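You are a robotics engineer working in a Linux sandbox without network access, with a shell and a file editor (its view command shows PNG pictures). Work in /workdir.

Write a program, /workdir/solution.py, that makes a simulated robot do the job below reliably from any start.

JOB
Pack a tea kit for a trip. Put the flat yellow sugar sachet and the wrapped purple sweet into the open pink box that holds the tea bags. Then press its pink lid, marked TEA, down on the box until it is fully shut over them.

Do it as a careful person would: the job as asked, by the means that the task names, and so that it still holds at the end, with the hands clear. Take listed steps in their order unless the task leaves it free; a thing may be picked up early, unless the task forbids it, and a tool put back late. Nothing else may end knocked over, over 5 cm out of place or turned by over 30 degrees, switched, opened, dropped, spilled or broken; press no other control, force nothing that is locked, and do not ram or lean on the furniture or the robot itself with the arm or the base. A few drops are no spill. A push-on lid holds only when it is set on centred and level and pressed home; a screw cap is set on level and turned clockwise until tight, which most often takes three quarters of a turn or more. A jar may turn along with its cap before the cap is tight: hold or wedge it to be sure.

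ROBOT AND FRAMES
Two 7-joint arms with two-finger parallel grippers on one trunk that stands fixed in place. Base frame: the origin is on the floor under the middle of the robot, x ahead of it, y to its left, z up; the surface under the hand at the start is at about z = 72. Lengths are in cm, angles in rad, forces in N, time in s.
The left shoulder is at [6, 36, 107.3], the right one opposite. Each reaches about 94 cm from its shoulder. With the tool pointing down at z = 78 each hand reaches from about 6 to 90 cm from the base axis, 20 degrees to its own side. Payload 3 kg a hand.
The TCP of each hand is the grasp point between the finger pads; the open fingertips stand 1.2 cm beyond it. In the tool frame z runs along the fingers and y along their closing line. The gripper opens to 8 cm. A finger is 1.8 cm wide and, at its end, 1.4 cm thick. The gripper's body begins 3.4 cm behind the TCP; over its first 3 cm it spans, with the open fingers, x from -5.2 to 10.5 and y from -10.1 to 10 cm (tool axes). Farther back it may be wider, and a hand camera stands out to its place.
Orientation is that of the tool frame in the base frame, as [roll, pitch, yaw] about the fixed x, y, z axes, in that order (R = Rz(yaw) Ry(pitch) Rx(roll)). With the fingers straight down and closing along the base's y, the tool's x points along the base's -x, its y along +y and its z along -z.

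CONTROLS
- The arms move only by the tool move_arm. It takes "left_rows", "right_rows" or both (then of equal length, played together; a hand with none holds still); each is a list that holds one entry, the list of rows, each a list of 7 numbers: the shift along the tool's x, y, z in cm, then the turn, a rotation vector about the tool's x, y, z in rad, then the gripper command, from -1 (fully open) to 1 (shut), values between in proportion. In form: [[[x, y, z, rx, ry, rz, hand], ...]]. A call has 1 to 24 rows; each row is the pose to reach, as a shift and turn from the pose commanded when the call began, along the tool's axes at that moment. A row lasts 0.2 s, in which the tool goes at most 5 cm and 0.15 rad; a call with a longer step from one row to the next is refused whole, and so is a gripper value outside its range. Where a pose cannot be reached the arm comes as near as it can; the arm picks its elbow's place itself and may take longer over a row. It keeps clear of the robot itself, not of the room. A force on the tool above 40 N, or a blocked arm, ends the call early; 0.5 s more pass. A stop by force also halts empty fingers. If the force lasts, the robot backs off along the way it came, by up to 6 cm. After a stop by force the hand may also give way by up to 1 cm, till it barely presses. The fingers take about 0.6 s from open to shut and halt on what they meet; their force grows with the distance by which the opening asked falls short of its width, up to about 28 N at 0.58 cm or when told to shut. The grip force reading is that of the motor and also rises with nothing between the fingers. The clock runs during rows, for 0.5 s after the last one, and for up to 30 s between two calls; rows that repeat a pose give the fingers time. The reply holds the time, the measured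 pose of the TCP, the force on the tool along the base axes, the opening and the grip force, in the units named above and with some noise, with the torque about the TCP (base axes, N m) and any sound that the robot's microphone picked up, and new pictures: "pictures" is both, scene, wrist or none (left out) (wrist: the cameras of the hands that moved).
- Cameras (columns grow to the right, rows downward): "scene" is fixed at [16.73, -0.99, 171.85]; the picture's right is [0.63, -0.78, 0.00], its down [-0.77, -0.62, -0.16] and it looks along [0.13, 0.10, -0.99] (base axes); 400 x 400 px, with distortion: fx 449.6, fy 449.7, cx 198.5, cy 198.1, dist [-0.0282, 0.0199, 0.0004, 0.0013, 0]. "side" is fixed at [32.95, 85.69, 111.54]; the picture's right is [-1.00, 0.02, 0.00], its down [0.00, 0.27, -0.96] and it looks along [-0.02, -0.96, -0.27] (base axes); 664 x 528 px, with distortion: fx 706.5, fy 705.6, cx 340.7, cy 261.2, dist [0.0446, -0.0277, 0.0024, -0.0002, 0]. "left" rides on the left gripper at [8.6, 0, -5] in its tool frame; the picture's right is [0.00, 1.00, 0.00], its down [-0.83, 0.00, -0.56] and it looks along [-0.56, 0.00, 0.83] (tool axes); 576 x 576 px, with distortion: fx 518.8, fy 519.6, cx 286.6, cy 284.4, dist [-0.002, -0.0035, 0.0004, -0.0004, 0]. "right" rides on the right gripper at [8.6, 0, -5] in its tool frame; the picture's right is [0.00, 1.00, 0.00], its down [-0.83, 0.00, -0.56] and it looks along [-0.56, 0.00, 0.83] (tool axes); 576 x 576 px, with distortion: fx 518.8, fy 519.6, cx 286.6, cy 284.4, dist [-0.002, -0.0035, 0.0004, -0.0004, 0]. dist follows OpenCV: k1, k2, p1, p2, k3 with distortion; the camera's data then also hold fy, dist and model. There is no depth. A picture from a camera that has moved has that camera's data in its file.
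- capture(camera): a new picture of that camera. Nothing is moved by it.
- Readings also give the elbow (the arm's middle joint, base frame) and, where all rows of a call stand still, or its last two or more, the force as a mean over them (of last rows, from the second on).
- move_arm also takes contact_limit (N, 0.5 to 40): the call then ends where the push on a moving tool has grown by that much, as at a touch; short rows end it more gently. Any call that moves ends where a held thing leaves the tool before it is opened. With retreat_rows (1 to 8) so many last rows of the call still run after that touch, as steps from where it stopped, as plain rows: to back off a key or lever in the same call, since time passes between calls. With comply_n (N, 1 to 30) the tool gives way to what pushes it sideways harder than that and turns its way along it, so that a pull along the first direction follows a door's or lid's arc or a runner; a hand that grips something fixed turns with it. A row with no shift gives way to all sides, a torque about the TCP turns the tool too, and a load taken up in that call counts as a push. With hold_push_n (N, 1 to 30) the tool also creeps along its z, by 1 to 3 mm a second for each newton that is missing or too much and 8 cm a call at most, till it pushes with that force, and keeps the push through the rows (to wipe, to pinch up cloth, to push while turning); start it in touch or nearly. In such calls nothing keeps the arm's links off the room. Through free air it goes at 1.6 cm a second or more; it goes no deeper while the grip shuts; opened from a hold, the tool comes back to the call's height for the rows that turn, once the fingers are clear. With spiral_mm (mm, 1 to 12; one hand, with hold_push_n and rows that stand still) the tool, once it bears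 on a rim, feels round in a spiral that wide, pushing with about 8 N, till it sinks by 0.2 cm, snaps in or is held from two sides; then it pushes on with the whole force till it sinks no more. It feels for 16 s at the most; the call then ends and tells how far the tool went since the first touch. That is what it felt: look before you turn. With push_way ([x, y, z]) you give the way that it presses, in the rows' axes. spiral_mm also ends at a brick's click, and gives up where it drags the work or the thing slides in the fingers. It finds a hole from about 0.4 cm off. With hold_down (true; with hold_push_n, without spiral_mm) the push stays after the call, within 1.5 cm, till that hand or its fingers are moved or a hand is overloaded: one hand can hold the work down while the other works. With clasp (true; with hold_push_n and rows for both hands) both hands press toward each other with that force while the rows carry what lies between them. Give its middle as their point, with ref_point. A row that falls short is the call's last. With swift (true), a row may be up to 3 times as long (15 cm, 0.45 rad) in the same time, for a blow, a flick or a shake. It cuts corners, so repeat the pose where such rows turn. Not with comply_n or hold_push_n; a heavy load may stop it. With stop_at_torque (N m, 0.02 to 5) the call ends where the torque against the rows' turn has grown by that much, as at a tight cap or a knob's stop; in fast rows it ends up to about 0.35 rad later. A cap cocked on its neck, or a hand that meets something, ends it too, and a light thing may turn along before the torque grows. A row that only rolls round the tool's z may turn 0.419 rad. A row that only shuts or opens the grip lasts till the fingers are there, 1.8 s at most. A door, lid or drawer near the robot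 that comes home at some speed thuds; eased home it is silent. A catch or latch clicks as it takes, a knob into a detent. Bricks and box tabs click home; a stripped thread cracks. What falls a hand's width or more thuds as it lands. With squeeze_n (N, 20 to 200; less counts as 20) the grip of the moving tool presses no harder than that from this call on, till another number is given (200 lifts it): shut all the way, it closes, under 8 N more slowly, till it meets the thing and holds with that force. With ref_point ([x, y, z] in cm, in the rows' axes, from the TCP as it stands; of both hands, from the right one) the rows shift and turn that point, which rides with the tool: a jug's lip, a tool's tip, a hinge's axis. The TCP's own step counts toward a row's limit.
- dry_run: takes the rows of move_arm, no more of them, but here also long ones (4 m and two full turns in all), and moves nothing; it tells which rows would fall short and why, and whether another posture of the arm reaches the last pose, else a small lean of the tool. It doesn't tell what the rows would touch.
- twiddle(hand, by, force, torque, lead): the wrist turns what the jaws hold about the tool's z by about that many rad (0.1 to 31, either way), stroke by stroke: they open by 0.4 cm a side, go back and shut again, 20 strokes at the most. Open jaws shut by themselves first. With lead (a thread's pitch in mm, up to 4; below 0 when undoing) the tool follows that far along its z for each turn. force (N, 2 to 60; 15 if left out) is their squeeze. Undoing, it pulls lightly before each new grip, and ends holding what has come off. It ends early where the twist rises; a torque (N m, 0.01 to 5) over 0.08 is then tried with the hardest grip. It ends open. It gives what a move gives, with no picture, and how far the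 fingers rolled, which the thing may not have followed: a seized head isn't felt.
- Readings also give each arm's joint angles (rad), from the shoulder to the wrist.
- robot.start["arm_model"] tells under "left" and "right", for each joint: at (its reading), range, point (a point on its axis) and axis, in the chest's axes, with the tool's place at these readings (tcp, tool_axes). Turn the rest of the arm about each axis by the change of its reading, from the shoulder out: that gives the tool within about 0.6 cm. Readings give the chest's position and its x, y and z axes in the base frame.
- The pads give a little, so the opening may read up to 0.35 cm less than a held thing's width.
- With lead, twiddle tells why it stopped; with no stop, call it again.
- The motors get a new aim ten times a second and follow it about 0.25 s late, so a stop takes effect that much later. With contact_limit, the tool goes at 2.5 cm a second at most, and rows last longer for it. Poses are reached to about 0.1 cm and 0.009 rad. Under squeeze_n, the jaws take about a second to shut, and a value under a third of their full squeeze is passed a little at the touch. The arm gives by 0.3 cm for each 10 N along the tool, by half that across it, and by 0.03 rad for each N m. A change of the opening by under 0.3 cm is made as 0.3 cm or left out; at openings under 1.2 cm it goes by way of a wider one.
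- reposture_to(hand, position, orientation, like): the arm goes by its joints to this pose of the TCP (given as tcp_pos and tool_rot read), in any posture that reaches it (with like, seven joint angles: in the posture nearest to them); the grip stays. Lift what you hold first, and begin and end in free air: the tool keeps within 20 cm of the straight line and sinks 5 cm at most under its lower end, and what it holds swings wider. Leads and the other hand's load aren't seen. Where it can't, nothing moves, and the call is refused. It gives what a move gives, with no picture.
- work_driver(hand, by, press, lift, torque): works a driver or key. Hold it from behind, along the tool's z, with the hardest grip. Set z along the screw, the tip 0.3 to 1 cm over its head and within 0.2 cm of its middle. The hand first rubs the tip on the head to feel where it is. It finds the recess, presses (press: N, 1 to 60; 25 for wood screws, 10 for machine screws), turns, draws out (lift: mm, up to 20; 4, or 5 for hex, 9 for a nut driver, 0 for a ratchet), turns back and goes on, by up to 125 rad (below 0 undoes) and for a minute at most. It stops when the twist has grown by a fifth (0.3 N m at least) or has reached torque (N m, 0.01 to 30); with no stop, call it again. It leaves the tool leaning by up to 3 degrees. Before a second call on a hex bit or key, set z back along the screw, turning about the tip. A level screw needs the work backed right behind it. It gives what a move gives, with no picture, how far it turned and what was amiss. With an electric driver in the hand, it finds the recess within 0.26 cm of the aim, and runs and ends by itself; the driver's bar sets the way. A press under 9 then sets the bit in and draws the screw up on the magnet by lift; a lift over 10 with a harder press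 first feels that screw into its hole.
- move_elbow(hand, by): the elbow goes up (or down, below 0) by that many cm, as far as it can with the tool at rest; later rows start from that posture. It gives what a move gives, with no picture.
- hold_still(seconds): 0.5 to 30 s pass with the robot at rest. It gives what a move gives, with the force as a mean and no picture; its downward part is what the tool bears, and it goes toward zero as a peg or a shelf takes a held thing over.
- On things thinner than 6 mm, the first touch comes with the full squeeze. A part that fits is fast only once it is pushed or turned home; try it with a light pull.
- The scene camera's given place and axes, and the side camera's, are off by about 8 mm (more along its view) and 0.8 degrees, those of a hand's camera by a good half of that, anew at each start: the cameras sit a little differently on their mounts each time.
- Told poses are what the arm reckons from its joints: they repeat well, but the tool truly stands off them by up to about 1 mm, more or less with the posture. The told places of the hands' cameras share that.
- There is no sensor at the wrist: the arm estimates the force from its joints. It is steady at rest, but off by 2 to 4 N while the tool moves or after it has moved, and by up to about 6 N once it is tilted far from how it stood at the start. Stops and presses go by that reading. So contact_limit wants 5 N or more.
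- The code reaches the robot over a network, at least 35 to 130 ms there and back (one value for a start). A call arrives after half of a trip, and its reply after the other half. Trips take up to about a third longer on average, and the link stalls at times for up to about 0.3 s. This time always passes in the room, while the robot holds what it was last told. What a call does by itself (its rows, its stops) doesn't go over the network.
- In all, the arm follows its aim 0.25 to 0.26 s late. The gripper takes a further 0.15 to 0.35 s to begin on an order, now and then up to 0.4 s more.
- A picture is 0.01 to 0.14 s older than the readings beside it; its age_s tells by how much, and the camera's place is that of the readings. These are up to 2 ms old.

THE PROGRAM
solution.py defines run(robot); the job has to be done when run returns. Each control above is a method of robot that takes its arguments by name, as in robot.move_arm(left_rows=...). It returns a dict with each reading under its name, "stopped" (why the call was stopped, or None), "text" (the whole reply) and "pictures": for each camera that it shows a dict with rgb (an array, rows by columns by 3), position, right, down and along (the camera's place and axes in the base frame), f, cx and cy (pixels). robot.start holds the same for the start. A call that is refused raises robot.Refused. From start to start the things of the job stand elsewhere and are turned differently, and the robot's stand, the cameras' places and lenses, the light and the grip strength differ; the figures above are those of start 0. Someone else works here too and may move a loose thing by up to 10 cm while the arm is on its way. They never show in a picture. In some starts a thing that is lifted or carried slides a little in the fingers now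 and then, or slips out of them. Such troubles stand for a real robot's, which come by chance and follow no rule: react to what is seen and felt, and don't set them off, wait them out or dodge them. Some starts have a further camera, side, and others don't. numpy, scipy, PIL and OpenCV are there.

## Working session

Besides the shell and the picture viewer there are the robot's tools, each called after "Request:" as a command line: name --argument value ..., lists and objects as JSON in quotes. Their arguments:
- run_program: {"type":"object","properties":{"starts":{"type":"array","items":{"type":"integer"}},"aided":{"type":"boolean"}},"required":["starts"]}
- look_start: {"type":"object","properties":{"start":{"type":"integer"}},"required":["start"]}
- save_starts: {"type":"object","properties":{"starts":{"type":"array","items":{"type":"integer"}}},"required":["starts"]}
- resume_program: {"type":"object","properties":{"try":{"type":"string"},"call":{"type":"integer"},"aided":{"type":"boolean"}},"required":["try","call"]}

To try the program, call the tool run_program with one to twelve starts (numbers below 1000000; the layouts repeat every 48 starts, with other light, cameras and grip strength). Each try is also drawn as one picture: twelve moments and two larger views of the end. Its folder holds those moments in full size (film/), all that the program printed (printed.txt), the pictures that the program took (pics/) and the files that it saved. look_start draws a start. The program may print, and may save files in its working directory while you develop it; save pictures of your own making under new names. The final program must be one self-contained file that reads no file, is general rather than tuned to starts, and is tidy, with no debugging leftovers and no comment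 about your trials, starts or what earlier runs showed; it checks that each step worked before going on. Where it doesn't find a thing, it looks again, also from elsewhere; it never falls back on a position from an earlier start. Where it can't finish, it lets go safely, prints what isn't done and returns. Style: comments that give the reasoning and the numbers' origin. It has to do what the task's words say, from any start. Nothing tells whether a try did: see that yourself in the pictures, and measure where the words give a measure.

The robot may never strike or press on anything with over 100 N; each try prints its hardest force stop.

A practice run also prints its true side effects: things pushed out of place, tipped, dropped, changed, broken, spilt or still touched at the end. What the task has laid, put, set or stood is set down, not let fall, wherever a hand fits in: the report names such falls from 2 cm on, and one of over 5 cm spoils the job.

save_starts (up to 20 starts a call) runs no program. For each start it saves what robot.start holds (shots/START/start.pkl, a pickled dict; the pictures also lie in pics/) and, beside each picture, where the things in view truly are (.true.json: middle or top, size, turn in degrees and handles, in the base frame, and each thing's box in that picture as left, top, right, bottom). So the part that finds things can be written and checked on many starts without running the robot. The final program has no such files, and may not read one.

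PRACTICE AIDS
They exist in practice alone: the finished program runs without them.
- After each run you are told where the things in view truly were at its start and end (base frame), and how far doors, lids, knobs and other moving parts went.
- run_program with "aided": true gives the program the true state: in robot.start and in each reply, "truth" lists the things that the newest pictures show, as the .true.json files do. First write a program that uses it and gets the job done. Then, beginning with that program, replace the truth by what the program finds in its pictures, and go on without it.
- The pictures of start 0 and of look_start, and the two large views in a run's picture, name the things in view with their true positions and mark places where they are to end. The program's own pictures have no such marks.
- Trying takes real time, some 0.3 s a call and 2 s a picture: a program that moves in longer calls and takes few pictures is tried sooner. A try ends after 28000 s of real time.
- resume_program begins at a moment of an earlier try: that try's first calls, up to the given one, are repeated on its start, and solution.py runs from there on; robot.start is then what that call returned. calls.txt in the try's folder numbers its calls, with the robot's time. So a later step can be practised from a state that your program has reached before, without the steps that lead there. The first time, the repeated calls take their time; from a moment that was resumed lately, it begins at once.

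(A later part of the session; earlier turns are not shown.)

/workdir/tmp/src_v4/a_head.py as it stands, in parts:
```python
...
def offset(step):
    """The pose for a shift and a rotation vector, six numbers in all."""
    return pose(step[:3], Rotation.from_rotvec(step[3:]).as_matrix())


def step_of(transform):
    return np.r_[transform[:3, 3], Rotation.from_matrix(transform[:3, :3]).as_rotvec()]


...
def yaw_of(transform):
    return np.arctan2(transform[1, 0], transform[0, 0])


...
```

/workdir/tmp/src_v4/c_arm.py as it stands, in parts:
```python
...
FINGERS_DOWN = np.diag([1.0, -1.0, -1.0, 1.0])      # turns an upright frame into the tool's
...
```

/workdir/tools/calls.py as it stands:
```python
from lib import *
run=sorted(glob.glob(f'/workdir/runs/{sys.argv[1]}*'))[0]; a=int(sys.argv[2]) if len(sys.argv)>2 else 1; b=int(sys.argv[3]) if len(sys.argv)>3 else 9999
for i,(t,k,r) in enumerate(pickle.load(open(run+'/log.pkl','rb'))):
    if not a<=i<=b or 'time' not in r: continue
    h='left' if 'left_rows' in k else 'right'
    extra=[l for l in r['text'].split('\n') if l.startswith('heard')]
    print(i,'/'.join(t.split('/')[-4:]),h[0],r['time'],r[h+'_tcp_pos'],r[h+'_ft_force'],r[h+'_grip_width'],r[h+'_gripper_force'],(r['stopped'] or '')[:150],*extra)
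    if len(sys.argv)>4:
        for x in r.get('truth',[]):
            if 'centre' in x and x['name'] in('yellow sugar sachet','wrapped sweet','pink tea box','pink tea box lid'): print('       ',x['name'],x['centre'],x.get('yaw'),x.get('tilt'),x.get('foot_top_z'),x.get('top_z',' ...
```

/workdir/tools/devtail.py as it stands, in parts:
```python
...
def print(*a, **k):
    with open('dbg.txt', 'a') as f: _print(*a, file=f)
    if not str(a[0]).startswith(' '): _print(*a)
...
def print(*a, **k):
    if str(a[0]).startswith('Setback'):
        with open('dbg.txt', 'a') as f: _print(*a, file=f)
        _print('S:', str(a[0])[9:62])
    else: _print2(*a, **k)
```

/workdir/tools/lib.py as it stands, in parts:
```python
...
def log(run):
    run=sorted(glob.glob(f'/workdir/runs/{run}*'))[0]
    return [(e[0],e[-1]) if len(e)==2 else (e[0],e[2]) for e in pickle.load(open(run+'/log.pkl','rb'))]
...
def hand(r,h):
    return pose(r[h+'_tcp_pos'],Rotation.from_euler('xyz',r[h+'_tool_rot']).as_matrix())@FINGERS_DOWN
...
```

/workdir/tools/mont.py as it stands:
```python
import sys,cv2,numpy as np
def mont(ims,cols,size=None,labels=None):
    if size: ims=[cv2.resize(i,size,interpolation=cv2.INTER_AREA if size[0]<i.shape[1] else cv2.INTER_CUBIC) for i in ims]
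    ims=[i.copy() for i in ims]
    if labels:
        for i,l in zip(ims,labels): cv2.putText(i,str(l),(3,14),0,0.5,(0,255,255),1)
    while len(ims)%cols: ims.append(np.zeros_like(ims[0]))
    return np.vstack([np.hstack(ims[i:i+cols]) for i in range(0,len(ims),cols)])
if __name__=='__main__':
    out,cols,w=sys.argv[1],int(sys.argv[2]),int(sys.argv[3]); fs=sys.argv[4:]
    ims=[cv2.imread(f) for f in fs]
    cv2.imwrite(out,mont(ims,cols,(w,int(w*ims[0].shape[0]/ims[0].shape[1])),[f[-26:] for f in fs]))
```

Request:
run_program --starts '[24,66,2,3,5,11]' --aided true

```text
start 24: the program ran to its end; ended at 632 s after 341 calls; force stops 0; side effects: none; picture: runs/025_start24/film.png
truly, at the start (base frame, cm): yellow sugar sachet middle [40.0, -15.0, 72.3]; pink tea box top [30.7, 5.0, 72.3], turned 122.0 degrees; wrapped sweet middle [50.6, -16.7, 72.5], turned 57.0 degrees; pink tea box middle [30.7, 5.0, 74.3], turned 122.0 degrees; gold-banded cup middle [54.2, 22.8, 75.5], turned 165.0 degrees; lid middle [70.0, -36.0, 93.0], turned -90.0 degrees; pink tea box lid middle [39.0, 24.0, 72.5], turned -90.0 degrees; gold-banded cup middle [56.6, 12.6, 75.5], turned 175.0 degrees; pink sugar box lid middle [61.5, -10.0, 76.5], turned 28.0 degrees; pink sugar box middle [61.5, -10.0, 74.3], turned 28.0 degrees; water bottle middle [70.0, -36.0, 82.6], turned -90.0 degrees; tea bag middle [30.7, 5.0, 74.4]; sponge middle [57.0, -33.0, 73.6]; small paper scrap middle [70.4, 37.7, 72.1], its own corners [[69.9, 38.8, 72.1], [69.9, 36.6, 72.1], [70.9, 36.6, 72.1], [70.9, 38.8, 72.0]], 100% lying open; kettle base contact middle [81.5, -13.0, 74.6], slid to -0.0 (shut 0.0, open 0.4); black napkin holder middle [72.5, 6.5, 75.7], turned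 -140.0 degrees
truly, at the end (base frame, cm): yellow sugar sachet middle [30.5, 4.9, 75.2]; pink tea box top [30.4, 4.9, 72.3], turned 123.0 degrees; wrapped sweet middle [30.6, 2.6, 75.0], turned -20.0 degrees; pink tea box middle [30.4, 4.9, 74.3], turned 123.0 degrees; teaspoon middle [60.0, -51.0, 72.7], turned 3.0 degrees; teaspoon middle [59.0, -46.0, 72.7], turned -1.0 degrees; lid middle [70.0, -36.0, 93.0], turned -90.0 degrees; sponge middle [57.0, -33.0, 73.6]; water bottle middle [70.0, -36.0, 82.6], turned -90.0 degrees; clear zip bag middle [68.1, 80.5, 72.9]
truly, parts that move: kettle base contact slides from 0 (shut) to 4 (open) mm: -0 at the start, -0 to -0 on the way, -0 at the end
shift sachet [ 1.9 -4.1]
S: the sachet is no longer where it was.
shift box [-3.2 -4.4]
S: the box is no longer where it was.
shift sweet [-7.4 -0.2]
S: the sweet is no longer where it was.
shift box [1.2 9.9]
S: the box is no longer where it was.
shift lid [ 5.9 -0.8]
S: the lid is no longer where it was.
shift box [-2.  -0.4]
S: the box is no longer where it was.
S: row 1 steps farther than a row can; nothing moved.
S: row 1 steps farther than a row can; nothing moved.
S: row 1 steps farther than a row can; nothing moved.
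Done: the sachet and the sweet are in the tea box and its lid is shut.

start 66: the program ran to its end; ended at 843 s after 516 calls; force stops 0; side effects: none; picture: runs/025_start66/film.png
truly, at the start (base frame, cm): yellow sugar sachet middle [40.0, -5.0, 72.3]; pink tea box top [32.9, 13.6, 72.3], turned -169.0 degrees; wrapped sweet middle [50.9, 14.7, 72.5], turned 138.0 degrees; pink tea box middle [32.9, 13.6, 74.3], turned -169.0 degrees; pink sugar box lid middle [61.5, 0.0, 76.5], turned 28.0 degrees; pink sugar box middle [61.5, 0.0, 74.3], turned 28.0 degrees; pink tea box lid middle [39.0, 34.0, 72.5], turned -90.0 degrees; gold-banded cup middle [54.2, 32.9, 75.5], turned 165.0 degrees; sponge middle [57.0, -23.0, 73.6]; tea bag middle [32.9, 13.6, 74.4]; water bottle middle [70.0, -26.0, 82.6], turned -90.0 degrees; gold-banded cup middle [56.6, 22.6, 75.5], turned 175.0 degrees; black napkin holder middle [72.5, 16.5, 75.7], turned -140.0 degrees; kettle base contact middle [81.5, -3.0, 74.6], slid to -0.0 (shut 0.0, open 0.4); black kettle base middle [81.5, -3.0, 73.2], turned -90.0 degrees; small paper scrap middle [70.4, 47.7, 72.1], its own corners [[69.9, 48.8, 72.1], [69.9, 46.6, 72.1], [70.9, 46.6, 72.1], [70.9, 48.8, 72.0]], 100% lying open
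truly, at the end (base frame, cm): yellow sugar sachet middle [42.3, -3.5, 72.4]; pink tea box top [32.8, 13.9, 72.3], turned -169.0 degrees; wrapped sweet middle [50.9, 14.7, 72.5], turned 138.0 degrees; pink tea box middle [32.8, 13.9, 74.3], turned -169.0 degrees; pink tea box lid middle [39.0, 34.0, 72.5], turned -90.0 degrees; gold-banded cup middle [54.2, 32.9, 75.5], turned 165.0 degrees; teaspoon middle [60.0, -41.0, 72.7], turned 3.0 degrees; teaspoon middle [59.0, -36.0, 72.7], turned -1.0 degrees; small paper scrap middle [70.4, 47.7, 72.1], its own corners [[69.9, 48.8, 72.1], [69.9, 46.6, 72.1], [70.9, 46.6, 72.1], [70.9, 48.8, 72.0]], 100% lying open
truly, parts that move: kettle base contact slides from 0 (shut) to 4 (open) mm: -0 at the start, -0 to -0 on the way, -0 at the end
shift sachet [4.7 1.9]
S: the sachet is no longer where it was.
shift box [-0.1 -3.6]
S: the box is no longer where it was.
S: the sachet caught on the box.
S: the sachet caught on the box.
S: the sachet caught on the box.
S: the sachet caught on the box.
S: the sachet caught on the box.
S: the sachet caught on the box.
S: the sachet caught on the box.
S: the sachet caught on the box.
S: the sachet caught on the box.
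S: the sachet caught on the box.
Not done: the sachet is not known to be packed; the sweet is not known to be packed; the tea box is not shut.

start 2: the program ran to its end; ended at 582 s after 393 calls; force stops 0; side effects: none; picture: runs/025_start2/film.png
truly, at the start (base frame, cm): yellow sugar sachet middle [40.0, -10.0, 72.3]; pink tea box top [41.4, 9.0, 72.3], turned -66.0 degrees; wrapped sweet middle [35.4, -21.9, 72.5], turned -34.0 degrees; pink tea box middle [41.4, 9.0, 74.3], turned -66.0 degrees; lid middle [70.0, -31.0, 93.0], turned -90.0 degrees; water bottle middle [70.0, -31.0, 82.6], turned -90.0 degrees; sponge middle [57.0, -28.0, 73.6]; pink sugar box lid middle [61.5, -5.0, 76.5], turned 28.0 degrees; gold-banded cup middle [54.2, 27.8, 75.5], turned 165.0 degrees; teaspoon middle [59.0, -41.0, 72.7], turned -1.0 degrees; pink sugar box middle [61.5, -5.0, 74.3], turned 28.0 degrees; gold-banded cup middle [56.6, 17.6, 75.5], turned 175.0 degrees; black kettle base cord middle [82.4, -29.6, 72.9]; teaspoon middle [60.0, -46.0, 72.7], turned 3.0 degrees; pink tea box lid middle [39.0, 29.0, 72.5], turned -90.0 degrees; kettle base contact middle [81.5, -8.0, 74.6], slid to -0.0 (shut 0.0, open 0.4)
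truly, at the end (base frame, cm): yellow sugar sachet middle [41.4, 9.2, 75.0]; pink tea box top [41.4, 9.0, 72.3], turned -65.0 degrees; wrapped sweet middle [41.0, 7.3, 75.4], turned -5.0 degrees; pink tea box middle [41.4, 9.0, 74.3], turned -65.0 degrees; tea bag middle [41.4, 9.2, 74.3]; pink tea box lid middle [39.0, 29.0, 72.5], turned -90.0 degrees; gold-banded cup middle [56.6, 17.6, 75.5], turned 175.0 degrees; gold-banded cup middle [54.2, 27.8, 75.5], turned 165.0 degrees; pink sugar box lid middle [61.5, -5.0, 76.5], turned 28.0 degrees; pink sugar box middle [61.5, -5.0, 74.3], turned 28.0 degrees; black napkin holder middle [72.5, 11.5, 75.7], turned -140.0 degrees
truly, parts that move: kettle base contact slides from 0 (shut) to 4 (open) mm: -0 at the start, -0 to -0 on the way, -0 at the end; socket switch turns from 0 (shut) to 14 (open) degrees: 0 at the start, 0 to 0 on the way, 0 at the end
shift sachet [-9.6 -2.4]
S: the sachet is no longer where it was.
shift box [-3.4 -6. ]
S: the box is no longer where it was.
shift sweet [ 3. -7.]
S: the sweet is no longer where it was.
shift box [ 6.4 -0.3]
S: the box is no longer where it was.
shift lid [-8.1 -2.6]
S: the lid had to be pushed free first.
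S: row 1 steps farther than a row can; nothing moved.
S: row 1 steps farther than a row can; nothing moved.
S: row 1 steps farther than a row can; nothing moved.
S: row 1 steps farther than a row can; nothing moved.
S: row 1 steps farther than a row can; nothing moved.
S: row 1 steps farther than a row can; nothing moved.
S: row 1 steps farther than a row can; nothing moved.
S: row 1 steps farther than a row can; nothing moved.
S: row 1 steps farther than a row can; nothing moved.
S: row 1 steps farther than a row can; nothing moved.
S: row 1 steps farther than a row can; nothing moved.
S: row 1 steps farther than a row can; nothing moved.
S: row 1 steps farther than a row can; nothing moved.
S: row 1 steps farther than a row can; nothing moved.
S: row 1 steps farther than a row can; nothing moved.
S: row 1 steps farther than a row can; nothing moved.
S: row 1 steps farther than a row can; nothing moved.
S: row 1 steps farther than a row can; nothing moved.
S: row 1 steps farther than a row can; nothing moved.
S: row 1 steps farther than a row can; nothing moved.
S: row 1 steps farther than a row can; nothing moved.
S: row 1 steps farther than a row can; nothing moved.
S: row 1 steps farther than a row can; nothing moved.
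Not done: the tea box is not shut.

start 3: the program ran to its end; ended at 628 s after 326 calls; force stops 0; side effects: none; picture: runs/025_start3/film.png
truly, at the start (base frame, cm): yellow sugar sachet middle [45.0, -15.0, 72.3]; pink tea box top [42.0, 12.4, 72.3], turned 91.0 degrees; wrapped sweet middle [30.5, 1.4, 72.5], turned -33.0 degrees; pink tea box middle [42.0, 12.4, 74.3], turned 91.0 degrees; tea bag middle [42.0, 12.4, 74.4]; gold-banded cup middle [59.2, 22.9, 75.5], turned 165.0 degrees; tea bag middle [42.0, 12.4, 73.6]; tea bag middle [42.0, 12.4, 72.8]; pink sugar box lid middle [66.5, -10.0, 76.5], turned 28.0 degrees; pink tea box lid middle [44.0, 24.0, 72.5], turned -90.0 degrees; small paper scrap middle [75.4, 37.7, 72.1], its own corners [[74.9, 38.8, 72.1], [74.9, 36.6, 72.1], [75.9, 36.6, 72.1], [75.9, 38.8, 72.0]], 100% lying open; pink sugar box middle [66.5, -10.0, 74.3], turned 28.0 degrees; gold-banded cup middle [61.6, 12.6, 75.5], turned 175.0 degrees
truly, at the end (base frame, cm): yellow sugar sachet middle [42.0, 12.4, 75.1]; pink tea box top [42.1, 12.5, 72.3], turned 91.0 degrees; wrapped sweet middle [40.9, 10.4, 75.2], turned -24.0 degrees; pink tea box middle [42.1, 12.5, 74.3], turned 91.0 degrees; teaspoon middle [65.0, -51.0, 72.7], turned 3.0 degrees; teaspoon middle [64.0, -46.0, 72.7], turned -1.0 degrees; sponge middle [62.0, -33.0, 73.6]
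truly, parts that move: kettle base contact slides from 0 (shut) to 4 (open) mm: -0 at the start, -0 to -0 on the way, -0 at the end
shift sachet [-3.3  5.7]
S: the sachet is no longer where it was.
shift box [ 2.3 -4.9]
S: the box is no longer where it was.
shift sweet [ 2.5 -1. ]
S: the sweet is no longer where it was.
shift box [-5.6 -4.3]
S: the box is no longer where it was.
shift lid [-5.9  4.8]
S: the lid is no longer where it was.
shift box [5.  4.5]
S: the box is no longer where it was.
Done: the sachet and the sweet are in the tea box and its lid is shut.

start 5: the program ran to its end; ended at 606 s after 304 calls; force stops 0; side effects: none; picture: runs/025_start5/film.png
truly, at the start (base frame, cm): yellow sugar sachet middle [45.0, -15.0, 72.3]; pink tea box top [40.7, 4.2, 72.3], turned -12.0 degrees; wrapped sweet middle [31.0, 7.2, 72.5], turned -134.0 degrees; pink tea box middle [40.7, 4.2, 74.3], turned -12.0 degrees; pink sugar box lid middle [66.5, -10.0, 76.5], turned 28.0 degrees; pink sugar box middle [66.5, -10.0, 74.3], turned 28.0 degrees; pink tea box lid middle [44.0, 24.0, 72.5], turned -90.0 degrees; gold-banded cup middle [59.2, 22.9, 75.5], turned 165.0 degrees; water bottle middle [75.0, -36.0, 82.6], turned -90.0 degrees; sponge middle [62.0, -33.0, 73.6]; gold-banded cup middle [61.6, 12.6, 75.5], turned 175.0 degrees; kettle base contact middle [86.5, -13.0, 74.6], slid to -0.0 (shut 0.0, open 0.4); tea bag middle [40.7, 4.2, 74.4]; black napkin holder middle [77.5, 6.5, 75.7], turned -140.0 degrees; tea bag middle [40.7, 4.2, 73.6]; black kettle base middle [86.5, -13.0, 73.2], turned -90.0 degrees
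truly, at the end (base frame, cm): yellow sugar sachet middle [40.7, 4.1, 75.1]; pink tea box top [40.7, 4.2, 72.3], turned -12.0 degrees; wrapped sweet middle [42.1, 2.7, 75.4], turned -135.0 degrees; pink tea box middle [40.7, 4.2, 74.3], turned -12.0 degrees; teaspoon middle [65.0, -51.0, 72.7], turned 3.0 degrees; teaspoon middle [64.0, -46.0, 72.7], turned -1.0 degrees; lid middle [75.0, -36.0, 93.0], turned -90.0 degrees; sponge middle [62.0, -33.0, 73.6]
truly, parts that move: kettle base contact slides from 0 (shut) to 4 (open) mm: -0 at the start, -0 to -0 on the way, -0 at the end
shift sachet [ 5.6 -1.8]
S: the sachet is no longer where it was.
shift box [-3.1  1.7]
S: the box is no longer where it was.
shift sweet [-2.2 -3.5]
S: the sweet is no longer where it was.
shift box [-0.6 -9.7]
S: the box is no longer where it was.
shift lid [1.4 1.6]
S: the lid is no longer where it was.
shift box [ 2.  -9.6]
S: the box is no longer where it was.
Done: the sachet and the sweet are in the tea box and its lid is shut.

start 11: the program ran to its end; ended at 667 s after 318 calls; force stops 0; side effects: none; picture: runs/025_start11/film.png
truly, at the start (base frame, cm): yellow sugar sachet middle [45.0, -10.0, 72.3]; pink tea box top [50.3, 2.3, 72.3], turned -22.0 degrees; wrapped sweet middle [40.8, 17.7, 72.5], turned -24.0 degrees; pink tea box middle [50.3, 2.3, 74.3], turned -22.0 degrees; pink sugar box lid middle [66.5, -5.0, 76.5], turned 28.0 degrees; gold-banded cup middle [59.2, 27.9, 75.5], turned 165.0 degrees; water bottle middle [75.0, -31.0, 82.6], turned -90.0 degrees; pink sugar box middle [66.5, -5.0, 74.3], turned 28.0 degrees; pink tea box lid middle [44.0, 29.0, 72.5], turned -90.0 degrees; gold-banded cup middle [61.6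, 17.6, 75.5], turned 175.0 degrees; kettle base contact middle [86.5, -8.0, 74.6], slid to -0.0 (shut 0.0, open 0.4); sponge middle [62.0, -28.0, 73.6]; black kettle base middle [86.5, -8.0, 73.2], turned -90.0 degrees; tea bag middle [50.3, 2.3, 74.4]; tea bag middle [50.3, 2.3, 73.6]; tea bag middle [50.3, 2.3, 72.8]
truly, at the end (base frame, cm): yellow sugar sachet middle [50.4, 2.2, 75.2]; pink tea box top [50.3, 2.2, 72.3], turned -21.0 degrees; wrapped sweet middle [51.5, 0.5, 75.3], turned -135.0 degrees; pink tea box middle [50.3, 2.2, 74.3], turned -21.0 degrees; teaspoon middle [65.0, -46.0, 72.7], turned 3.0 degrees
truly, parts that move: kettle base contact slides from 0 (shut) to 4 (open) mm: -0 at the start, -0 to -0 on the way, -0 at the end
shift sachet [-7.7  6.3]
S: the sachet is no longer where it was.
shift box [0.9 3.2]
S: the box is no longer where it was.
shift sweet [3.  2.7]
S: the sweet is no longer where it was.
shift box [ 4.7 -4.1]
S: the box is no longer where it was.
shift lid [ 7.8 -0.7]
S: the lid had to be pushed free first.
shift box [-3.6 -1.5]
S: the box is no longer where it was.
Done: the sachet and the sweet are in the tea box and its lid is shut.
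```

```bash
cd /workdir/tools; tail -42 ../runs/025_start2/dbg.txt | cut -c1-200| head -24; python3 calls.py 025_start2 | tail -22| cut -c1-220; echo; grep -n -B8 -A3 "row 1 steps" ../runs/025_start24/dbg.txt | cut -c1-200 | head -50;  sed -n '/shift box/,$p' ../runs/025_start66/dbg.txt | head -64 | cut -c1-200
```

```text
  push 7 (-11.76, array([32.7, 19.2]), array([31.7, 23.2]))
Setback: the lid had to be pushed free first.
  look lid right [29.98 29.45] (array([40.07, 29.59, 72.  ]), 89.0)
  look lid right [40.07 29.59] (array([40.07, 29.58, 72.  ]), 89.0)
  look tea box right [41.31  9.02] (array([42.04,  9.82, 72.  ]), 113.8)
  calib right [-0.418  0.936  0.021  0.667 -0.38  -0.294 -0.002  0.01  -0.017] [0.99 1.   1.   0.99]
  mount right [9.11834, -0.60322, 5.15882, 1.89444, -1.86016, -0.57753]
  look lid right [40.07 29.58] (array([38.87, 29.17, 72.  ]), 90.3)
Setback: row 1 steps farther than a row can; nothing moved.
  look lid right [38.87 29.17] (array([38.87, 29.16, 72.  ]), 90.3)
Setback: row 1 steps farther than a row can; nothing moved.
  look lid right [38.87 29.16] (array([38.86, 29.17, 72.  ]), 90.3)
Setback: row 1 steps farther than a row can; nothing moved.
  look lid right [38.86 29.17] (array([38.86, 29.17, 72.  ]), 90.3)
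Setback: row 1 steps farther than a row can; nothing moved.
  look lid right [38.86 29.17] (array([38.87, 29.17, 72.  ]), 90.3)
Setback: row 1 steps farther than a row can; nothing moved.
  look lid right [38.87 29.17] (array([38.86, 29.17, 72.  ]), 90.3)
Setback: row 1 steps farther than a row can; nothing moved.
  look lid right [38.86 29.17] (array([38.86, 29.17, 72.  ]), 90.3)
Setback: row 1 steps farther than a row can; nothing moved.
  look lid right [38.86 29.17] (array([38.86, 29.17, 72.  ]), 90.3)
Setback: row 1 steps farther than a row can; nothing moved.
  look lid right [38.86 29.17] (array([38.86, 29.17, 72.  ]), 90.3)
349 views_round/find/travel/follow r 565.8 [42.25, 16.5, 89.3] [0.1, -0.7, 0.9] 7.99 0.1 
350 find/travel/move/follow r 566.5 [42.25, 16.5, 89.3] [0.2, -0.4, 1.0] 7.99 0.1 
351 look/look/move/follow r 567.2 [42.26, 16.5, 89.3] [0.1, -0.5, 0.9] 7.99 0.1 
352 survey/views_round/travel/follow r 568.1 [42.25, 16.5, 89.3] [0.1, -0.6, 1.0] 7.99 0.2 
353 views_round/travel/move/follow r 568.9 [42.25, 16.5, 89.3] [0.1, -0.7, 1.0] 7.99 0.1 
354 views_round/look/move/follow r 569.6 [42.25, 16.5, 89.3] [0.2, -0.5, 0.9] 7.99 0.1 
355 survey/views_round/travel/follow r 570.4 [42.25, 16.5, 89.3] [0.0, -0.6, 0.8] 7.99 0.2 
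356 views_round/travel/move/follow r 571.2 [42.25, 16.5, 89.3] [0.1, -0.7, 1.1] 7.99 0.0 
357 views_round/look/move/follow r 571.9 [42.25, 16.5, 89.3] [0.2, -0.7, 0.9] 7.99 0.1 
358 survey/views_round/travel/follow r 572.6 [42.25, 16.5, 89.3] [-0.1, -0.6, 0.8] 7.99 0.0 
359 park/travel/move/follow r 573.5 [42.25, 16.5, 89.3] [0.1, -0.7, 1.0] 7.99 0.1 
360 park/travel/move/follow r 574.2 [42.25, 16.5, 89.3] [0.2, -0.7, 0.9] 7.99 0.1 
361 park/travel/move/follow r 575.0 [42.25, 16.5, 89.3] [0.2, -0.6, 1.0] 7.99 0.1 
362 park/travel/move/follow r 575.8 [42.26, 16.5, 89.3] [0.2, -0.6, 1.3] 7.99 0.1 
363 park/travel/move/follow r 576.6 [42.26, 16.5, 89.3] [0.1, -0.7, 1.1] 7.99 0.1 
364 park/travel/move/follow r 577.4 [42.25, 16.5, 89.3] [0.3, -0.6, 1.1] 7.99 0.0 
365 park/travel/move/follow r 578.2 [42.26, 16.5, 89.3] [0.3, -0.7, 1.0] 7.99 0.1 
366 park/travel/move/follow r 579.0 [42.25, 16.5, 89.3] [0.1, -0.6, 1.0] 7.99 0.1 
367 park/travel/move/follow r 579.8 [42.25, 16.5, 89.3] [0.2, -0.6, 1.3] 7.99 0.1 
368 park/travel/move/follow r 580.6 [42.25, 16.5, 89.3] [0.2, -0.5, 1.0] 7.99 0.0 
369 park/travel/move/follow r 581.4 [42.25, 16.5, 89.3] [0.1, -0.7, 0.9] 7.99 0.0 
370 park/travel/move/follow r 582.2 [42.26, 16.5, 89.3] [0.1, -0.5, 1.1] 7.99 0.0 

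124-Setback: the box is no longer where it was.
125-   held lid [ 0.011  0.007 -1.323  0.004 -0.014 -0.015] 0.58 0.52 7.34
126-  aside [36.6 22.3] 2.45
127-  carry 13.3
128-   held lid [-0.036  0.019 -1.329 -0.002 -0.    -0.004] 0.95 0.96 7.34
129-  look tea box left [28.55  4.76] (array([30.59,  5.13, 72.  ]), 122.1)
130-   inside sachet [11.07 13.36 11.84 12.76] [0. 0. 0. 0.]
131-   inside sweet [3.71 4.88 4.26 5.55] [0. 0. 0. 0.]
132:Setback: row 1 steps farther than a row can; nothing moved.
133:Setback: row 1 steps farther than a row can; nothing moved.
134:Setback: row 1 steps farther than a row can; nothing moved.
135-  look lid right [36.6  22.27] (array([36.54, 21.75, 72.  ]), 90.1)
136-  look tea box right [30.59  5.13] (array([30.97,  4.46, 72.  ]), 122.3)
137-  calib right [ 0.679 -0.112  0.012 -0.154  0.44   0.326 -0.004  0.004 -0.009] [1.   1.   1.   0.99]
shift box [-0.1 -3.6]
  carry 3.5
   held sachet 5.09 [-0.8   1.03] 1.037 0.99
   box [ 0.329  0.222  0.    -0.     0.     0.233] 0.03
Setback: the box is no longer where it was.
   held sachet 5.09 [-0.8   1.03] 1.037 0.99
  aside [40.8 -5. ] 2.5
  carry 3.6
   held sachet 5.08 [-0.89  0.96] 1.026 1.0
  look tea box right [32.79 10.01] (array([32.85, 13.64, 72.  ]), 10.9)
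  look tea box right [32.85 13.64] (array([32.87, 13.58, 72.  ]), 10.9)
   inside sachet [0. 0. 0. 0.] [0. 0. 0. 0.]
   inside sweet [0. 0. 0. 0.] [0. 0. 0. 0.]
  look sachet right [40.87 -5.  ] (array([40.99, -4.85, 72.  ]), -145.8)
  survey sachet (array([40.96, -4.92, 72.2 ]), -145.7) 0
  grasp [0. 0.] 0.38
  again sachet [-0.056  0.021 -0.002]
  again sachet [ 0.064  0.019 -0.   ]
  grip 1.24 1.8 [41.03 -4.94 73.4 ]
   held sachet 5.11 [-0.89  0.98] 1.018 1.0
   held sachet 5.11 [-0.89  0.98] 1.018 1.0
  carry 13.6
   held sachet 5.13 [-0.84  1.  ] 1.034 1.0
   box [ 0.036  0.007 -0.005 -0.    -0.     0.002] 0.99
   held sachet 5.13 [-0.84  1.  ] 1.033 1.0
   box [ 0.001 -0.001 -0.005 -0.    -0.    -0.   ] 0.99
Setback: the sachet caught on the box.
   held sachet 5.08 [-0.93  0.95] 1.013 1.0
  aside [41.  -4.9] 2.5
  carry 13.6
   held sachet 5.08 [-0.88  1.01] 1.006 1.0
  look sachet right [41.05 -4.86] (array([41.19, -4.75, 72.  ]), -145.9)
  survey sachet (array([41.12, -4.79, 72.2 ]), -145.9) 0
  grasp [0. 0.] 0.38
  again sachet [-0.054 -0.006 -0.001]
  again sachet [ 0.007  0.017 -0.001]
  grip 1.1 1.7 [41.19 -4.76 73.45]
   held sachet 5.14 [-0.82  1.04] 1.024 0.99
   held sachet 5.15 [-0.8   1.04] 1.031 0.99
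  carry 13.8
   held sachet 5.16 [-0.76  1.05] 1.047 0.99
   box [ 0.005  0.006  0.023  0.    -0.     0.003] 0.98
   held sachet 5.16 [-0.76  1.05] 1.047 0.99
   box [ 0.002 -0.     0.023  0.    -0.     0.   ] 0.99
Setback: the sachet caught on the box.
   held sachet 5.11 [-0.86  0.98] 1.03 1.0
  aside [41.1 -4.8] 2.5
  carry 13.8
   held sachet 5.12 [-0.81  1.04] 1.027 0.99
  look sachet right [41.16 -4.77] (array([41.34, -4.59, 72.  ]), -146.9)
  survey sachet (array([41.25, -4.68, 72.2 ]), -146.8) 0
  grasp [0. 0.] 0.38
  again sachet [-0.065  0.022  0.   ]
  again sachet [ 0.007  0.004 -0.   ]
  grip 1.09 2.0 [41.29 -4.6  73.35]
   held sachet 5.2 [-0.83  1.02] 1.027 0.99
   held sachet 5.22 [-0.82  1.01] 1.038 0.99
  carry 13.8
   held sachet 5.25 [-0.77  1.02] 1.059 0.99
   box [-0.015 -0.001  0.005  0.    -0.    -0.001] 0.93
   held sachet 5.25 [-0.78  1.02] 1.058 0.99
   box [ 0.002 -0.003  0.005  0.    -0.     0.   ] 0.93
Setback: the sachet caught on the box.
   held sachet 5.27 [-0.86  0.93] 1.061 0.99
```

```bash
cd /workdir/tools; python3 - <<'EOF'
from lib import *
for run,a,b in (('025_start2',0,0),('025_start24',0,0)):
    L=pickle.load(open(f'/workdir/runs/{run}/log.pkl','rb')); n=0
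    for i,(t,k,r) in enumerate(L):
        if i==0 or 'time' not in r: continue
        h='left' if 'left_rows' in k else 'right'
        if h+'_rows' not in k: continue
        prev=L[i-1][2] if 'time' in L[i-1][2] else L[i-2][2]
        goal=hand(prev,h)@FINGERS_DOWN@offset(np.array(k[h+'_rows'][0][-1][:6]))@FINGERS_DOWN
        e=step_of(np.linalg.inv(hand(r,h))@goal)
        if (np.linalg.norm(e[:3])>0.6 or np.linalg.norm(e[3:])>0.05) and not r['stopped']:
            n+=1
            if n<5:
                print(run,i,t.split('/')[-5:],h,prev[h+'_tcp_pos'],'goal',goal[:3,3].round(1),round(yaw_of(goal),2),'got',r[h+'_tcp_pos'],r[h+'_tool_rot'],r[h+'_joint angles'],r[h+'_elbow'])
                print(r['text'][:900])
EOF
python3 calls.py 025_start66 72 86 t | grep -v "lid\|sweet" | cut -c1-200
```

```text
025_start2 226 ['pick', 'push_free', 'rise_to', 'move', 'follow'] left [31.8, 22.73, 74.06] goal [31.8 22.7 82. ] 0.27 got [31.72, 22.77, 80.32] [-3.14, 0.003, 0.272] [1.119, 0.031, -0.576, 3.035, 0.215, 0.087, -2.539] [13.51, 30.81, 138.7]
time: 445.8
left_tcp_pos: [31.72, 22.77, 80.32]
left_tool_rot: [-3.14, 0.003, 0.272]
left_ft_force: [1.0, -1.6, -0.1]
left_wrist_torque: [0.31, 0.23, -0.02]
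left_grip_width: 0.0
left_gripper_force: 2.9
left_joint angles: [1.119, 0.031, -0.576, 3.035, 0.215, 0.087, -2.539]
left_elbow: [13.51, 30.81, 138.7]
left hand out of reach, approached as far as the arm can: row 7 (row 7: joint 4 at its end (1 is at the shoulder); short by 0.6 cm and 0.0 rad)
right_tcp_pos: [40.63, -59.67, 101.98]
right_tool_rot: [-3.141, 0.0, 2.538]
right_ft_force: [-1.2, -0.6, 0.6]
right_wrist_torque: [0.09, -0.06, -0.08]
right_grip_width: 7.99
right_gripper_force: 0.1
right_joint angles: [-0.302, -0.335, -0.295, 2.555, -0.12, 0.911, 0.096]
right_elbow: [2.48, -37.39, 139.71]
left joints allow a turn about the tool's z of: [1.047, -5.411]
chest position: [-0.0, 0.03, 107.31]
chest axes: [[1.0, 0.0001, -0.0001], [-0
025_start2 232 ['survey', 'views_round', 'find', 'travel', 'follow'] right [47.19, 8.52, 96.25] goal [31.3 24.6 95. ] -1.31 got [43.57, 13.74, 96.01] [3.138, 0.003, -1.651] [-0.197, 1.229, 1.552, 1.808, -1.237, 1.47, 0.101] [36.9, -33.81, 117.8]
time: 465.7
left_tcp_pos: [40.63, 59.68, 101.93]
left_tool_rot: [-3.14, 0.0, -2.538]
left_ft_force: [-0.5, -0.7, 1.4]
left_wrist_torque: [0.04, -0.02, 0.06]
left_grip_width: 0.0
left_gripper_force: 2.5
left_joint angles: [1.115, 1.171, -1.932, 2.461, 1.047, 1.473, -0.791]
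left_elbow: [25.19, 14.3, 122.29]
right_tcp_pos: [43.57, 13.74, 96.01]
right_tool_rot: [3.138, 0.003, -1.651]
right_ft_force: [-0.7, 0.0, 0.0]
right_wrist_torque: [-0.1, -0.07, 0.03]
right_grip_width: 7.99
right_gripper_force: 0.1
right_joint angles: [-0.197, 1.229, 1.552, 1.808, -1.237, 1.47, 0.101]
right_elbow: [36.9, -33.81, 117.8]
right hand out of reach, approached as far as the arm can: row 2 (row 2: the arm would meet the other arm; short by 0.9 cm and 0.017 rad)
right joints allow a turn about the tool's z of: [0.175, -3.665]
chest position: [-0.0, -0.01, 107.31]
chest axes: [[1.0, 0.0, 0.0], [0.0, 1.0, -0.0001]
025_start2 233 ['views_round', 'find', 'travel', 'move', 'follow'] right [43.57, 13.74, 96.01] goal [31.3 24.6 95. ] -1.31 got [43.56, 13.73, 96.01] [3.136, 0.003, -1.651] [-0.199, 1.227, 1.55, 1.81, -1.237, 1.468, 0.101] [36.9, -33.81, 117.8]
time: 466.5
left_tcp_pos: [40.69, 59.62, 101.94]
left_tool_rot: [-3.14, 0.0, -2.538]
left_ft_force: [-0.1, -1.2, 1.1]
left_wrist_torque: [0.07, -0.01, 0.08]
left_grip_width: 0.0
left_gripper_force: 2.9
left_joint angles: [1.117, 1.171, -1.932, 2.461, 1.047, 1.475, -0.789]
left_elbow: [25.19, 14.3, 122.29]
right_tcp_pos: [43.56, 13.73, 96.01]
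right_tool_rot: [3.136, 0.003, -1.651]
right_ft_force: [-0.6, -0.6, -0.1]
right_wrist_torque: [-0.02, -0.05, 0.05]
right_grip_width: 7.99
right_gripper_force: 0.1
right_joint angles: [-0.199, 1.227, 1.55, 1.81, -1.237, 1.468, 0.101]
right_elbow: [36.9, -33.81, 117.8]
right hand out of reach, approached as far as the arm can: row 1 (row 1: the arm would meet the other arm; short by 2.7 cm and 0.052 rad)
right joints allow a turn about the tool's z of: [0.175, -3.665]
chest position: [-0.0, -0.01, 107.31]
chest axes: [[1.0, 0.0, 0.0], [0.0, 1.0, 0.0], 
025_start2 235 ['survey', 'views_round', 'find', 'travel', 'follow'] right [43.55, 13.73, 96.01] goal [40.  24.6 95. ] -1.59 got [43.55, 13.73, 96.01] [3.136, 0.003, -1.651] [-0.199, 1.227, 1.55, 1.81, -1.237, 1.468, 0.101] [36.9, -33.81, 117.8]
time: 468.2
left_tcp_pos: [40.68, 59.62, 101.93]
left_tool_rot: [-3.14, 0.0, -2.538]
left_ft_force: [0.0, -1.1, 1.0]
left_wrist_torque: [0.06, 0.0, 0.09]
left_grip_width: 0.0
left_gripper_force: 2.6
left_joint angles: [1.117, 1.171, -1.932, 2.461, 1.047, 1.473, -0.789]
left_elbow: [25.19, 14.3, 122.29]
right_tcp_pos: [43.55, 13.73, 96.01]
right_tool_rot: [3.136, 0.003, -1.651]
right_ft_force: [-0.7, -0.6, 0.1]
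right_wrist_torque: [0.0, -0.08, 0.02]
right_grip_width: 7.99
right_gripper_force: 0.1
right_joint angles: [-0.199, 1.227, 1.55, 1.81, -1.237, 1.468, 0.101]
right_elbow: [36.9, -33.81, 117.8]
right hand out of reach, approached as far as the arm can: row 1 (row 1: the arm would meet the other arm; short by 3.7 cm and 0.017 rad)
right joints allow a turn about the tool's z of: [0.175, -3.665]
chest position: [-0.0, -0.01, 107.31]
chest axes: [[1.0, 0.0, 0.0], [0.0, 1.0, 0.0], [0.0, 
025_start24 212 ['pack', 'is_packed', 'views_round', 'travel', 'follow'] left [33.13, 6.67, 94.97] goal [32.1  2.6 95. ] -1.03 got [32.29, 2.59, 94.93] [-3.14, 0.007, -0.976] [2.852, 0.452, -1.913, 2.58, 0.592, 0.824, -3.646] [-2.6, 25.28, 136.9]
time: 406.5
left_tcp_pos: [32.29, 2.59, 94.93]
left_tool_rot: [-3.14, 0.007, -0.976]
left_ft_force: [1.4, 1.0, -0.1]
left_wrist_torque: [-0.26, 0.05, -0.23]
left_grip_width: 2.24
left_gripper_force: 0.0
left_joint angles: [2.852, 0.452, -1.913, 2.58, 0.592, 0.824, -3.646]
left_elbow: [-2.6, 25.28, 136.9]
left hand out of reach, approached as far as the arm can: row 14 (row 14: joint 1, 7 at its end (1 is at the shoulder); short by 0.1 cm and 0.052 rad)
right_tcp_pos: [40.65, -59.69, 101.94]
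right_tool_rot: [3.14, -0.002, 2.541]
right_ft_force: [-0.1, -0.8, -0.6]
right_wrist_torque: [0.09, 0.19, 0.17]
right_grip_width: 8.0
right_gripper_force: 0.1
right_joint angles: [-0.243, -0.339, -0.353, 2.553, -0.143, 0.915, 0.112]
right_elbow: [2.21, -38.02, 139.7]
left joints allow a turn about the tool's z of: [0.0, -5.411]
chest position: [-0.01, 0.01, 107.3]
chest axes: [[1.0, 0.0, 0.0], [0.0, 1
025_start24 267 ['pack', 'is_packed', 'views_round', 'travel', 'follow'] left [33.19, 6.59, 94.93] goal [32.1  2.5 95. ] -1.04 got [32.26, 2.66, 94.99] [-3.136, 0.005, -0.967] [2.852, 0.461, -1.913, 2.581, 0.599, 0.826, -3.641] [-2.92, 25.19, 136.81]
time: 513.8
left_tcp_pos: [32.26, 2.66, 94.99]
left_tool_rot: [-3.136, 0.005, -0.967]
left_ft_force: [1.2, 1.6, -1.5]
left_wrist_torque: [-0.21, 0.14, 0.02]
left_grip_width: 8.0
left_gripper_force: 0.1
left_joint angles: [2.852, 0.461, -1.913, 2.581, 0.599, 0.826, -3.641]
left_elbow: [-2.92, 25.19, 136.81]
left hand out of reach, approached as far as the arm can: row 14 (row 14: joint 1, 7 at its end (1 is at the shoulder); short by 0.2 cm and 0.087 rad)
right_tcp_pos: [40.66, -59.68, 101.95]
right_tool_rot: [3.14, -0.002, 2.541]
right_ft_force: [1.3, -0.7, 0.9]
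right_wrist_torque: [0.14, 0.26, 0.08]
right_grip_width: 8.0
right_gripper_force: 0.1
right_joint angles: [-0.243, -0.339, -0.353, 2.553, -0.143, 0.915, 0.112]
right_elbow: [2.21, -38.02, 139.7]
left joints allow a turn about the tool's z of: [0.0, -5.411]
chest position: [0.01, 0.02, 107.3]
chest axes: [[1.0, 0.0, -0.0001], [0.0
025_start24 268 ['is_packed', 'views_round', 'travel', 'move', 'follow'] left [32.26, 2.66, 94.99] goal [32.1  2.5 95. ] -1.04 got [32.26, 2.56, 94.89] [-3.136, 0.005, -0.976] [2.848, 0.456, -1.908, 2.58, 0.595, 0.822, -3.646] [-2.7, 25.19, 136.9]
time: 514.5
left_tcp_pos: [32.26, 2.56, 94.89]
left_tool_rot: [-3.136, 0.005, -0.976]
left_ft_force: [0.7, 0.3, -1.5]
left_wrist_torque: [-0.13, -0.11, 0.03]
left_grip_width: 8.0
left_gripper_force: 0.0
left_joint angles: [2.848, 0.456, -1.908, 2.58, 0.595, 0.822, -3.646]
left_elbow: [-2.7, 25.19, 136.9]
left hand out of reach, approached as far as the arm can: row 1 (row 1: joint 1, 7 at its end (1 is at the shoulder); short by 0.2 cm and 0.07 rad)
right_tcp_pos: [40.65, -59.69, 101.95]
right_tool_rot: [3.14, -0.002, 2.541]
right_ft_force: [1.1, -0.7, 0.8]
right_wrist_torque: [0.1, 0.26, 0.12]
right_grip_width: 8.0
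right_gripper_force: 0.0
right_joint angles: [-0.243, -0.339, -0.353, 2.553, -0.143, 0.915, 0.112]
right_elbow: [2.21, -38.02, 139.7]
left joints allow a turn about the tool's z of: [0.0, -5.411]
chest position: [-0.01, 0.01, 107.3]
chest axes: [[1.0, 0.0, 0.0], [0.0, 1.0, 0.
025_start24 270 ['use', 'park', 'travel', 'move', 'follow'] left [32.25, 2.55, 94.89] goal [ 32.3   2.5 102. ] -0.98 got [32.36, 2.46, 95.29] [-3.136, 0.005, -0.976] [2.852, 0.463, -1.916, 2.573, 0.593, 0.834, -3.646] [-2.91, 25.31, 136.79]
time: 516.3
left_tcp_pos: [32.36, 2.46, 95.29]
left_tool_rot: [-3.136, 0.005, -0.976]
left_ft_force: [0.0, 0.2, -2.0]
left_wrist_torque: [-0.05, -0.12, -0.17]
left_grip_width: 8.0
left_gripper_force: 0.1
left_joint angles: [2.852, 0.463, -1.916, 2.573, 0.593, 0.834, -3.646]
left_elbow: [-2.91, 25.31, 136.79]
left hand out of reach, approached as far as the arm can: row 1 (row 1: joint 1, 7 at its end (1 is at the shoulder); short by 2.0 cm and 0.0 rad)
right_tcp_pos: [40.65, -59.69, 101.95]
right_tool_rot: [3.14, -0.002, 2.541]
right_ft_force: [1.1, -0.7, 0.8]
right_wrist_torque: [0.11, 0.27, 0.12]
right_grip_width: 8.0
right_gripper_force: 0.0
right_joint angles: [-0.243, -0.339, -0.353, 2.553, -0.143, 0.915, 0.112]
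right_elbow: [2.21, -38.02, 139.7]
left joints allow a turn about the tool's z of: [0.0, -5.411]
chest position: [-0.01, 0.01, 107.3]
chest axes: [[1.0, 0.0, 0.0], [0.0, 1.0
72 is_packed/views_round/travel/follow r 151.6 [33.58, 10.71, 95.05] [0.1, 1.7, 0.7] 1.99 0.1 
        yellow sugar sachet [40.9, -5.0, 72.3] None None None 72.8
        pink tea box [32.9, 13.6, 74.3] -169.0 0 [72.0, 76.6] 
73 views_round/look/move/follow r 152.4 [33.62, 10.67, 95.03] [0.6, 1.4, 0.4] 1.99 0.0 
        yellow sugar sachet [40.9, -5.0, 72.3] None None None 72.8
        pink tea box [32.9, 13.6, 74.3] -169.0 0 [72.0, 76.6] 
74 is_packed/views_round/travel/follow r 155.8 [29.94, 12.79, 95.0] [1.8, 0.3, 0.3] 1.99 0.0 
        yellow sugar sachet [40.9, -5.0, 72.3] None None None 72.8
        pink tea box [32.9, 13.6, 74.3] -169.0 0 [72.0, 76.6] 
75 views_round/look/move/follow r 156.6 [29.95, 12.78, 95.01] [1.7, 0.4, 0.3] 1.99 0.0 
        yellow sugar sachet [40.9, -5.0, 72.3] None None None 72.8
        pink tea box [32.9, 13.6, 74.3] -169.0 0 [72.0, 76.6] 
76 views_round/find/travel/follow r 158.6 [36.74, -7.73, 94.96] [1.1, 0.0, 0.3] 1.99 0.1 
        yellow sugar sachet [40.9, -5.0, 72.3] None None None 72.8
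        pink tea box [32.9, 13.6, 74.3] -169.0 0 [72.0, 76.6] 
77 look/look/move/follow r 159.3 [36.68, -7.74, 94.96] [0.7, -0.3, 0.1] 1.99 0.1 
        yellow sugar sachet [40.9, -5.0, 72.3] None None None 72.8
        pink tea box [32.9, 13.6, 74.3] -169.0 0 [72.0, 76.6] 
78 survey/views_round/travel/follow r 162.8 [39.39, -2.35, 95.01] [-0.6, -0.5, 0.4] 1.99 0.1 
        yellow sugar sachet [40.9, -5.0, 72.3] None None None 72.8
        pink tea box [32.9, 13.6, 74.3] -169.0 0 [72.0, 76.6] 
79 views_round/look/move/follow r 163.5 [39.39, -2.37, 95.01] [-0.1, -0.4, 0.4] 1.99 0.1 
        yellow sugar sachet [40.9, -5.0, 72.3] None None None 72.8
        pink tea box [32.9, 13.6, 74.3] -169.0 0 [72.0, 76.6] 
80 survey/views_round/travel/follow r 169.1 [42.28, -6.77, 95.04] [0.9, 0.9, 0.7] 1.99 0.1 
        yellow sugar sachet [40.9, -5.0, 72.3] None None None 72.8
        pink tea box [32.9, 13.6, 74.3] -169.0 0 [72.0, 76.6] 
81 survey/views_round/travel/follow r 170.3 [42.67, -7.41, 94.94] [0.7, 2.0, -0.9] 1.99 0.0 
        yellow sugar sachet [40.9, -5.0, 72.3] None None None 72.8
        pink tea box [32.9, 13.6, 74.3] -169.0 0 [72.0, 76.6] 
82 views_round/look/move/follow r 171.1 [42.68, -7.42, 94.94] [0.8, 1.9, -1.0] 1.99 0.1 
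        yellow sugar sachet [40.9, -5.0, 72.3] None None None 72.8
        pink tea box [32.9, 13.6, 74.3] -169.0 0 [72.0, 76.6] 
83 survey/views_round/travel/follow r 174.5 [43.53, -3.18, 95.06] [0.8, -0.1, 0.4] 1.99 0.1 
        yellow sugar sachet [40.9, -5.0, 72.3] None None None 72.8
        pink tea box [32.9, 13.6, 74.3] -169.0 0 [72.0, 76.6] 
84 views_round/look/move/follow r 175.2 [43.52, -3.18, 95.05] [0.9, -0.3, 0.2] 1.99 0.1 
        yellow sugar sachet [40.9, -5.0, 72.3] None None None 72.8
        pink tea box [32.9, 13.6, 74.3] -169.0 0 [72.0, 76.6] 
85 fetch/pick/travel/follow r 181.1 [41.23, -4.72, 83.48] [-0.3, 0.4, 1.1] 2.79 0.0 
        yellow sugar sachet [40.9, -5.0, 72.3] None None None 72.8
        pink tea box [32.9, 13.6, 74.3] -169.0 0 [72.0, 76.6] 
86 fetch/pick/travel/follow r 182.3 [40.91, -4.93, 82.0] [-0.1, 0.8, 0.8] 2.79 0.1 
        yellow sugar sachet [40.9, -5.0, 72.3] None None None 72.8
        pink tea box [32.9, 13.6, 74.3] -169.0 0 [72.0, 76.6] 
```

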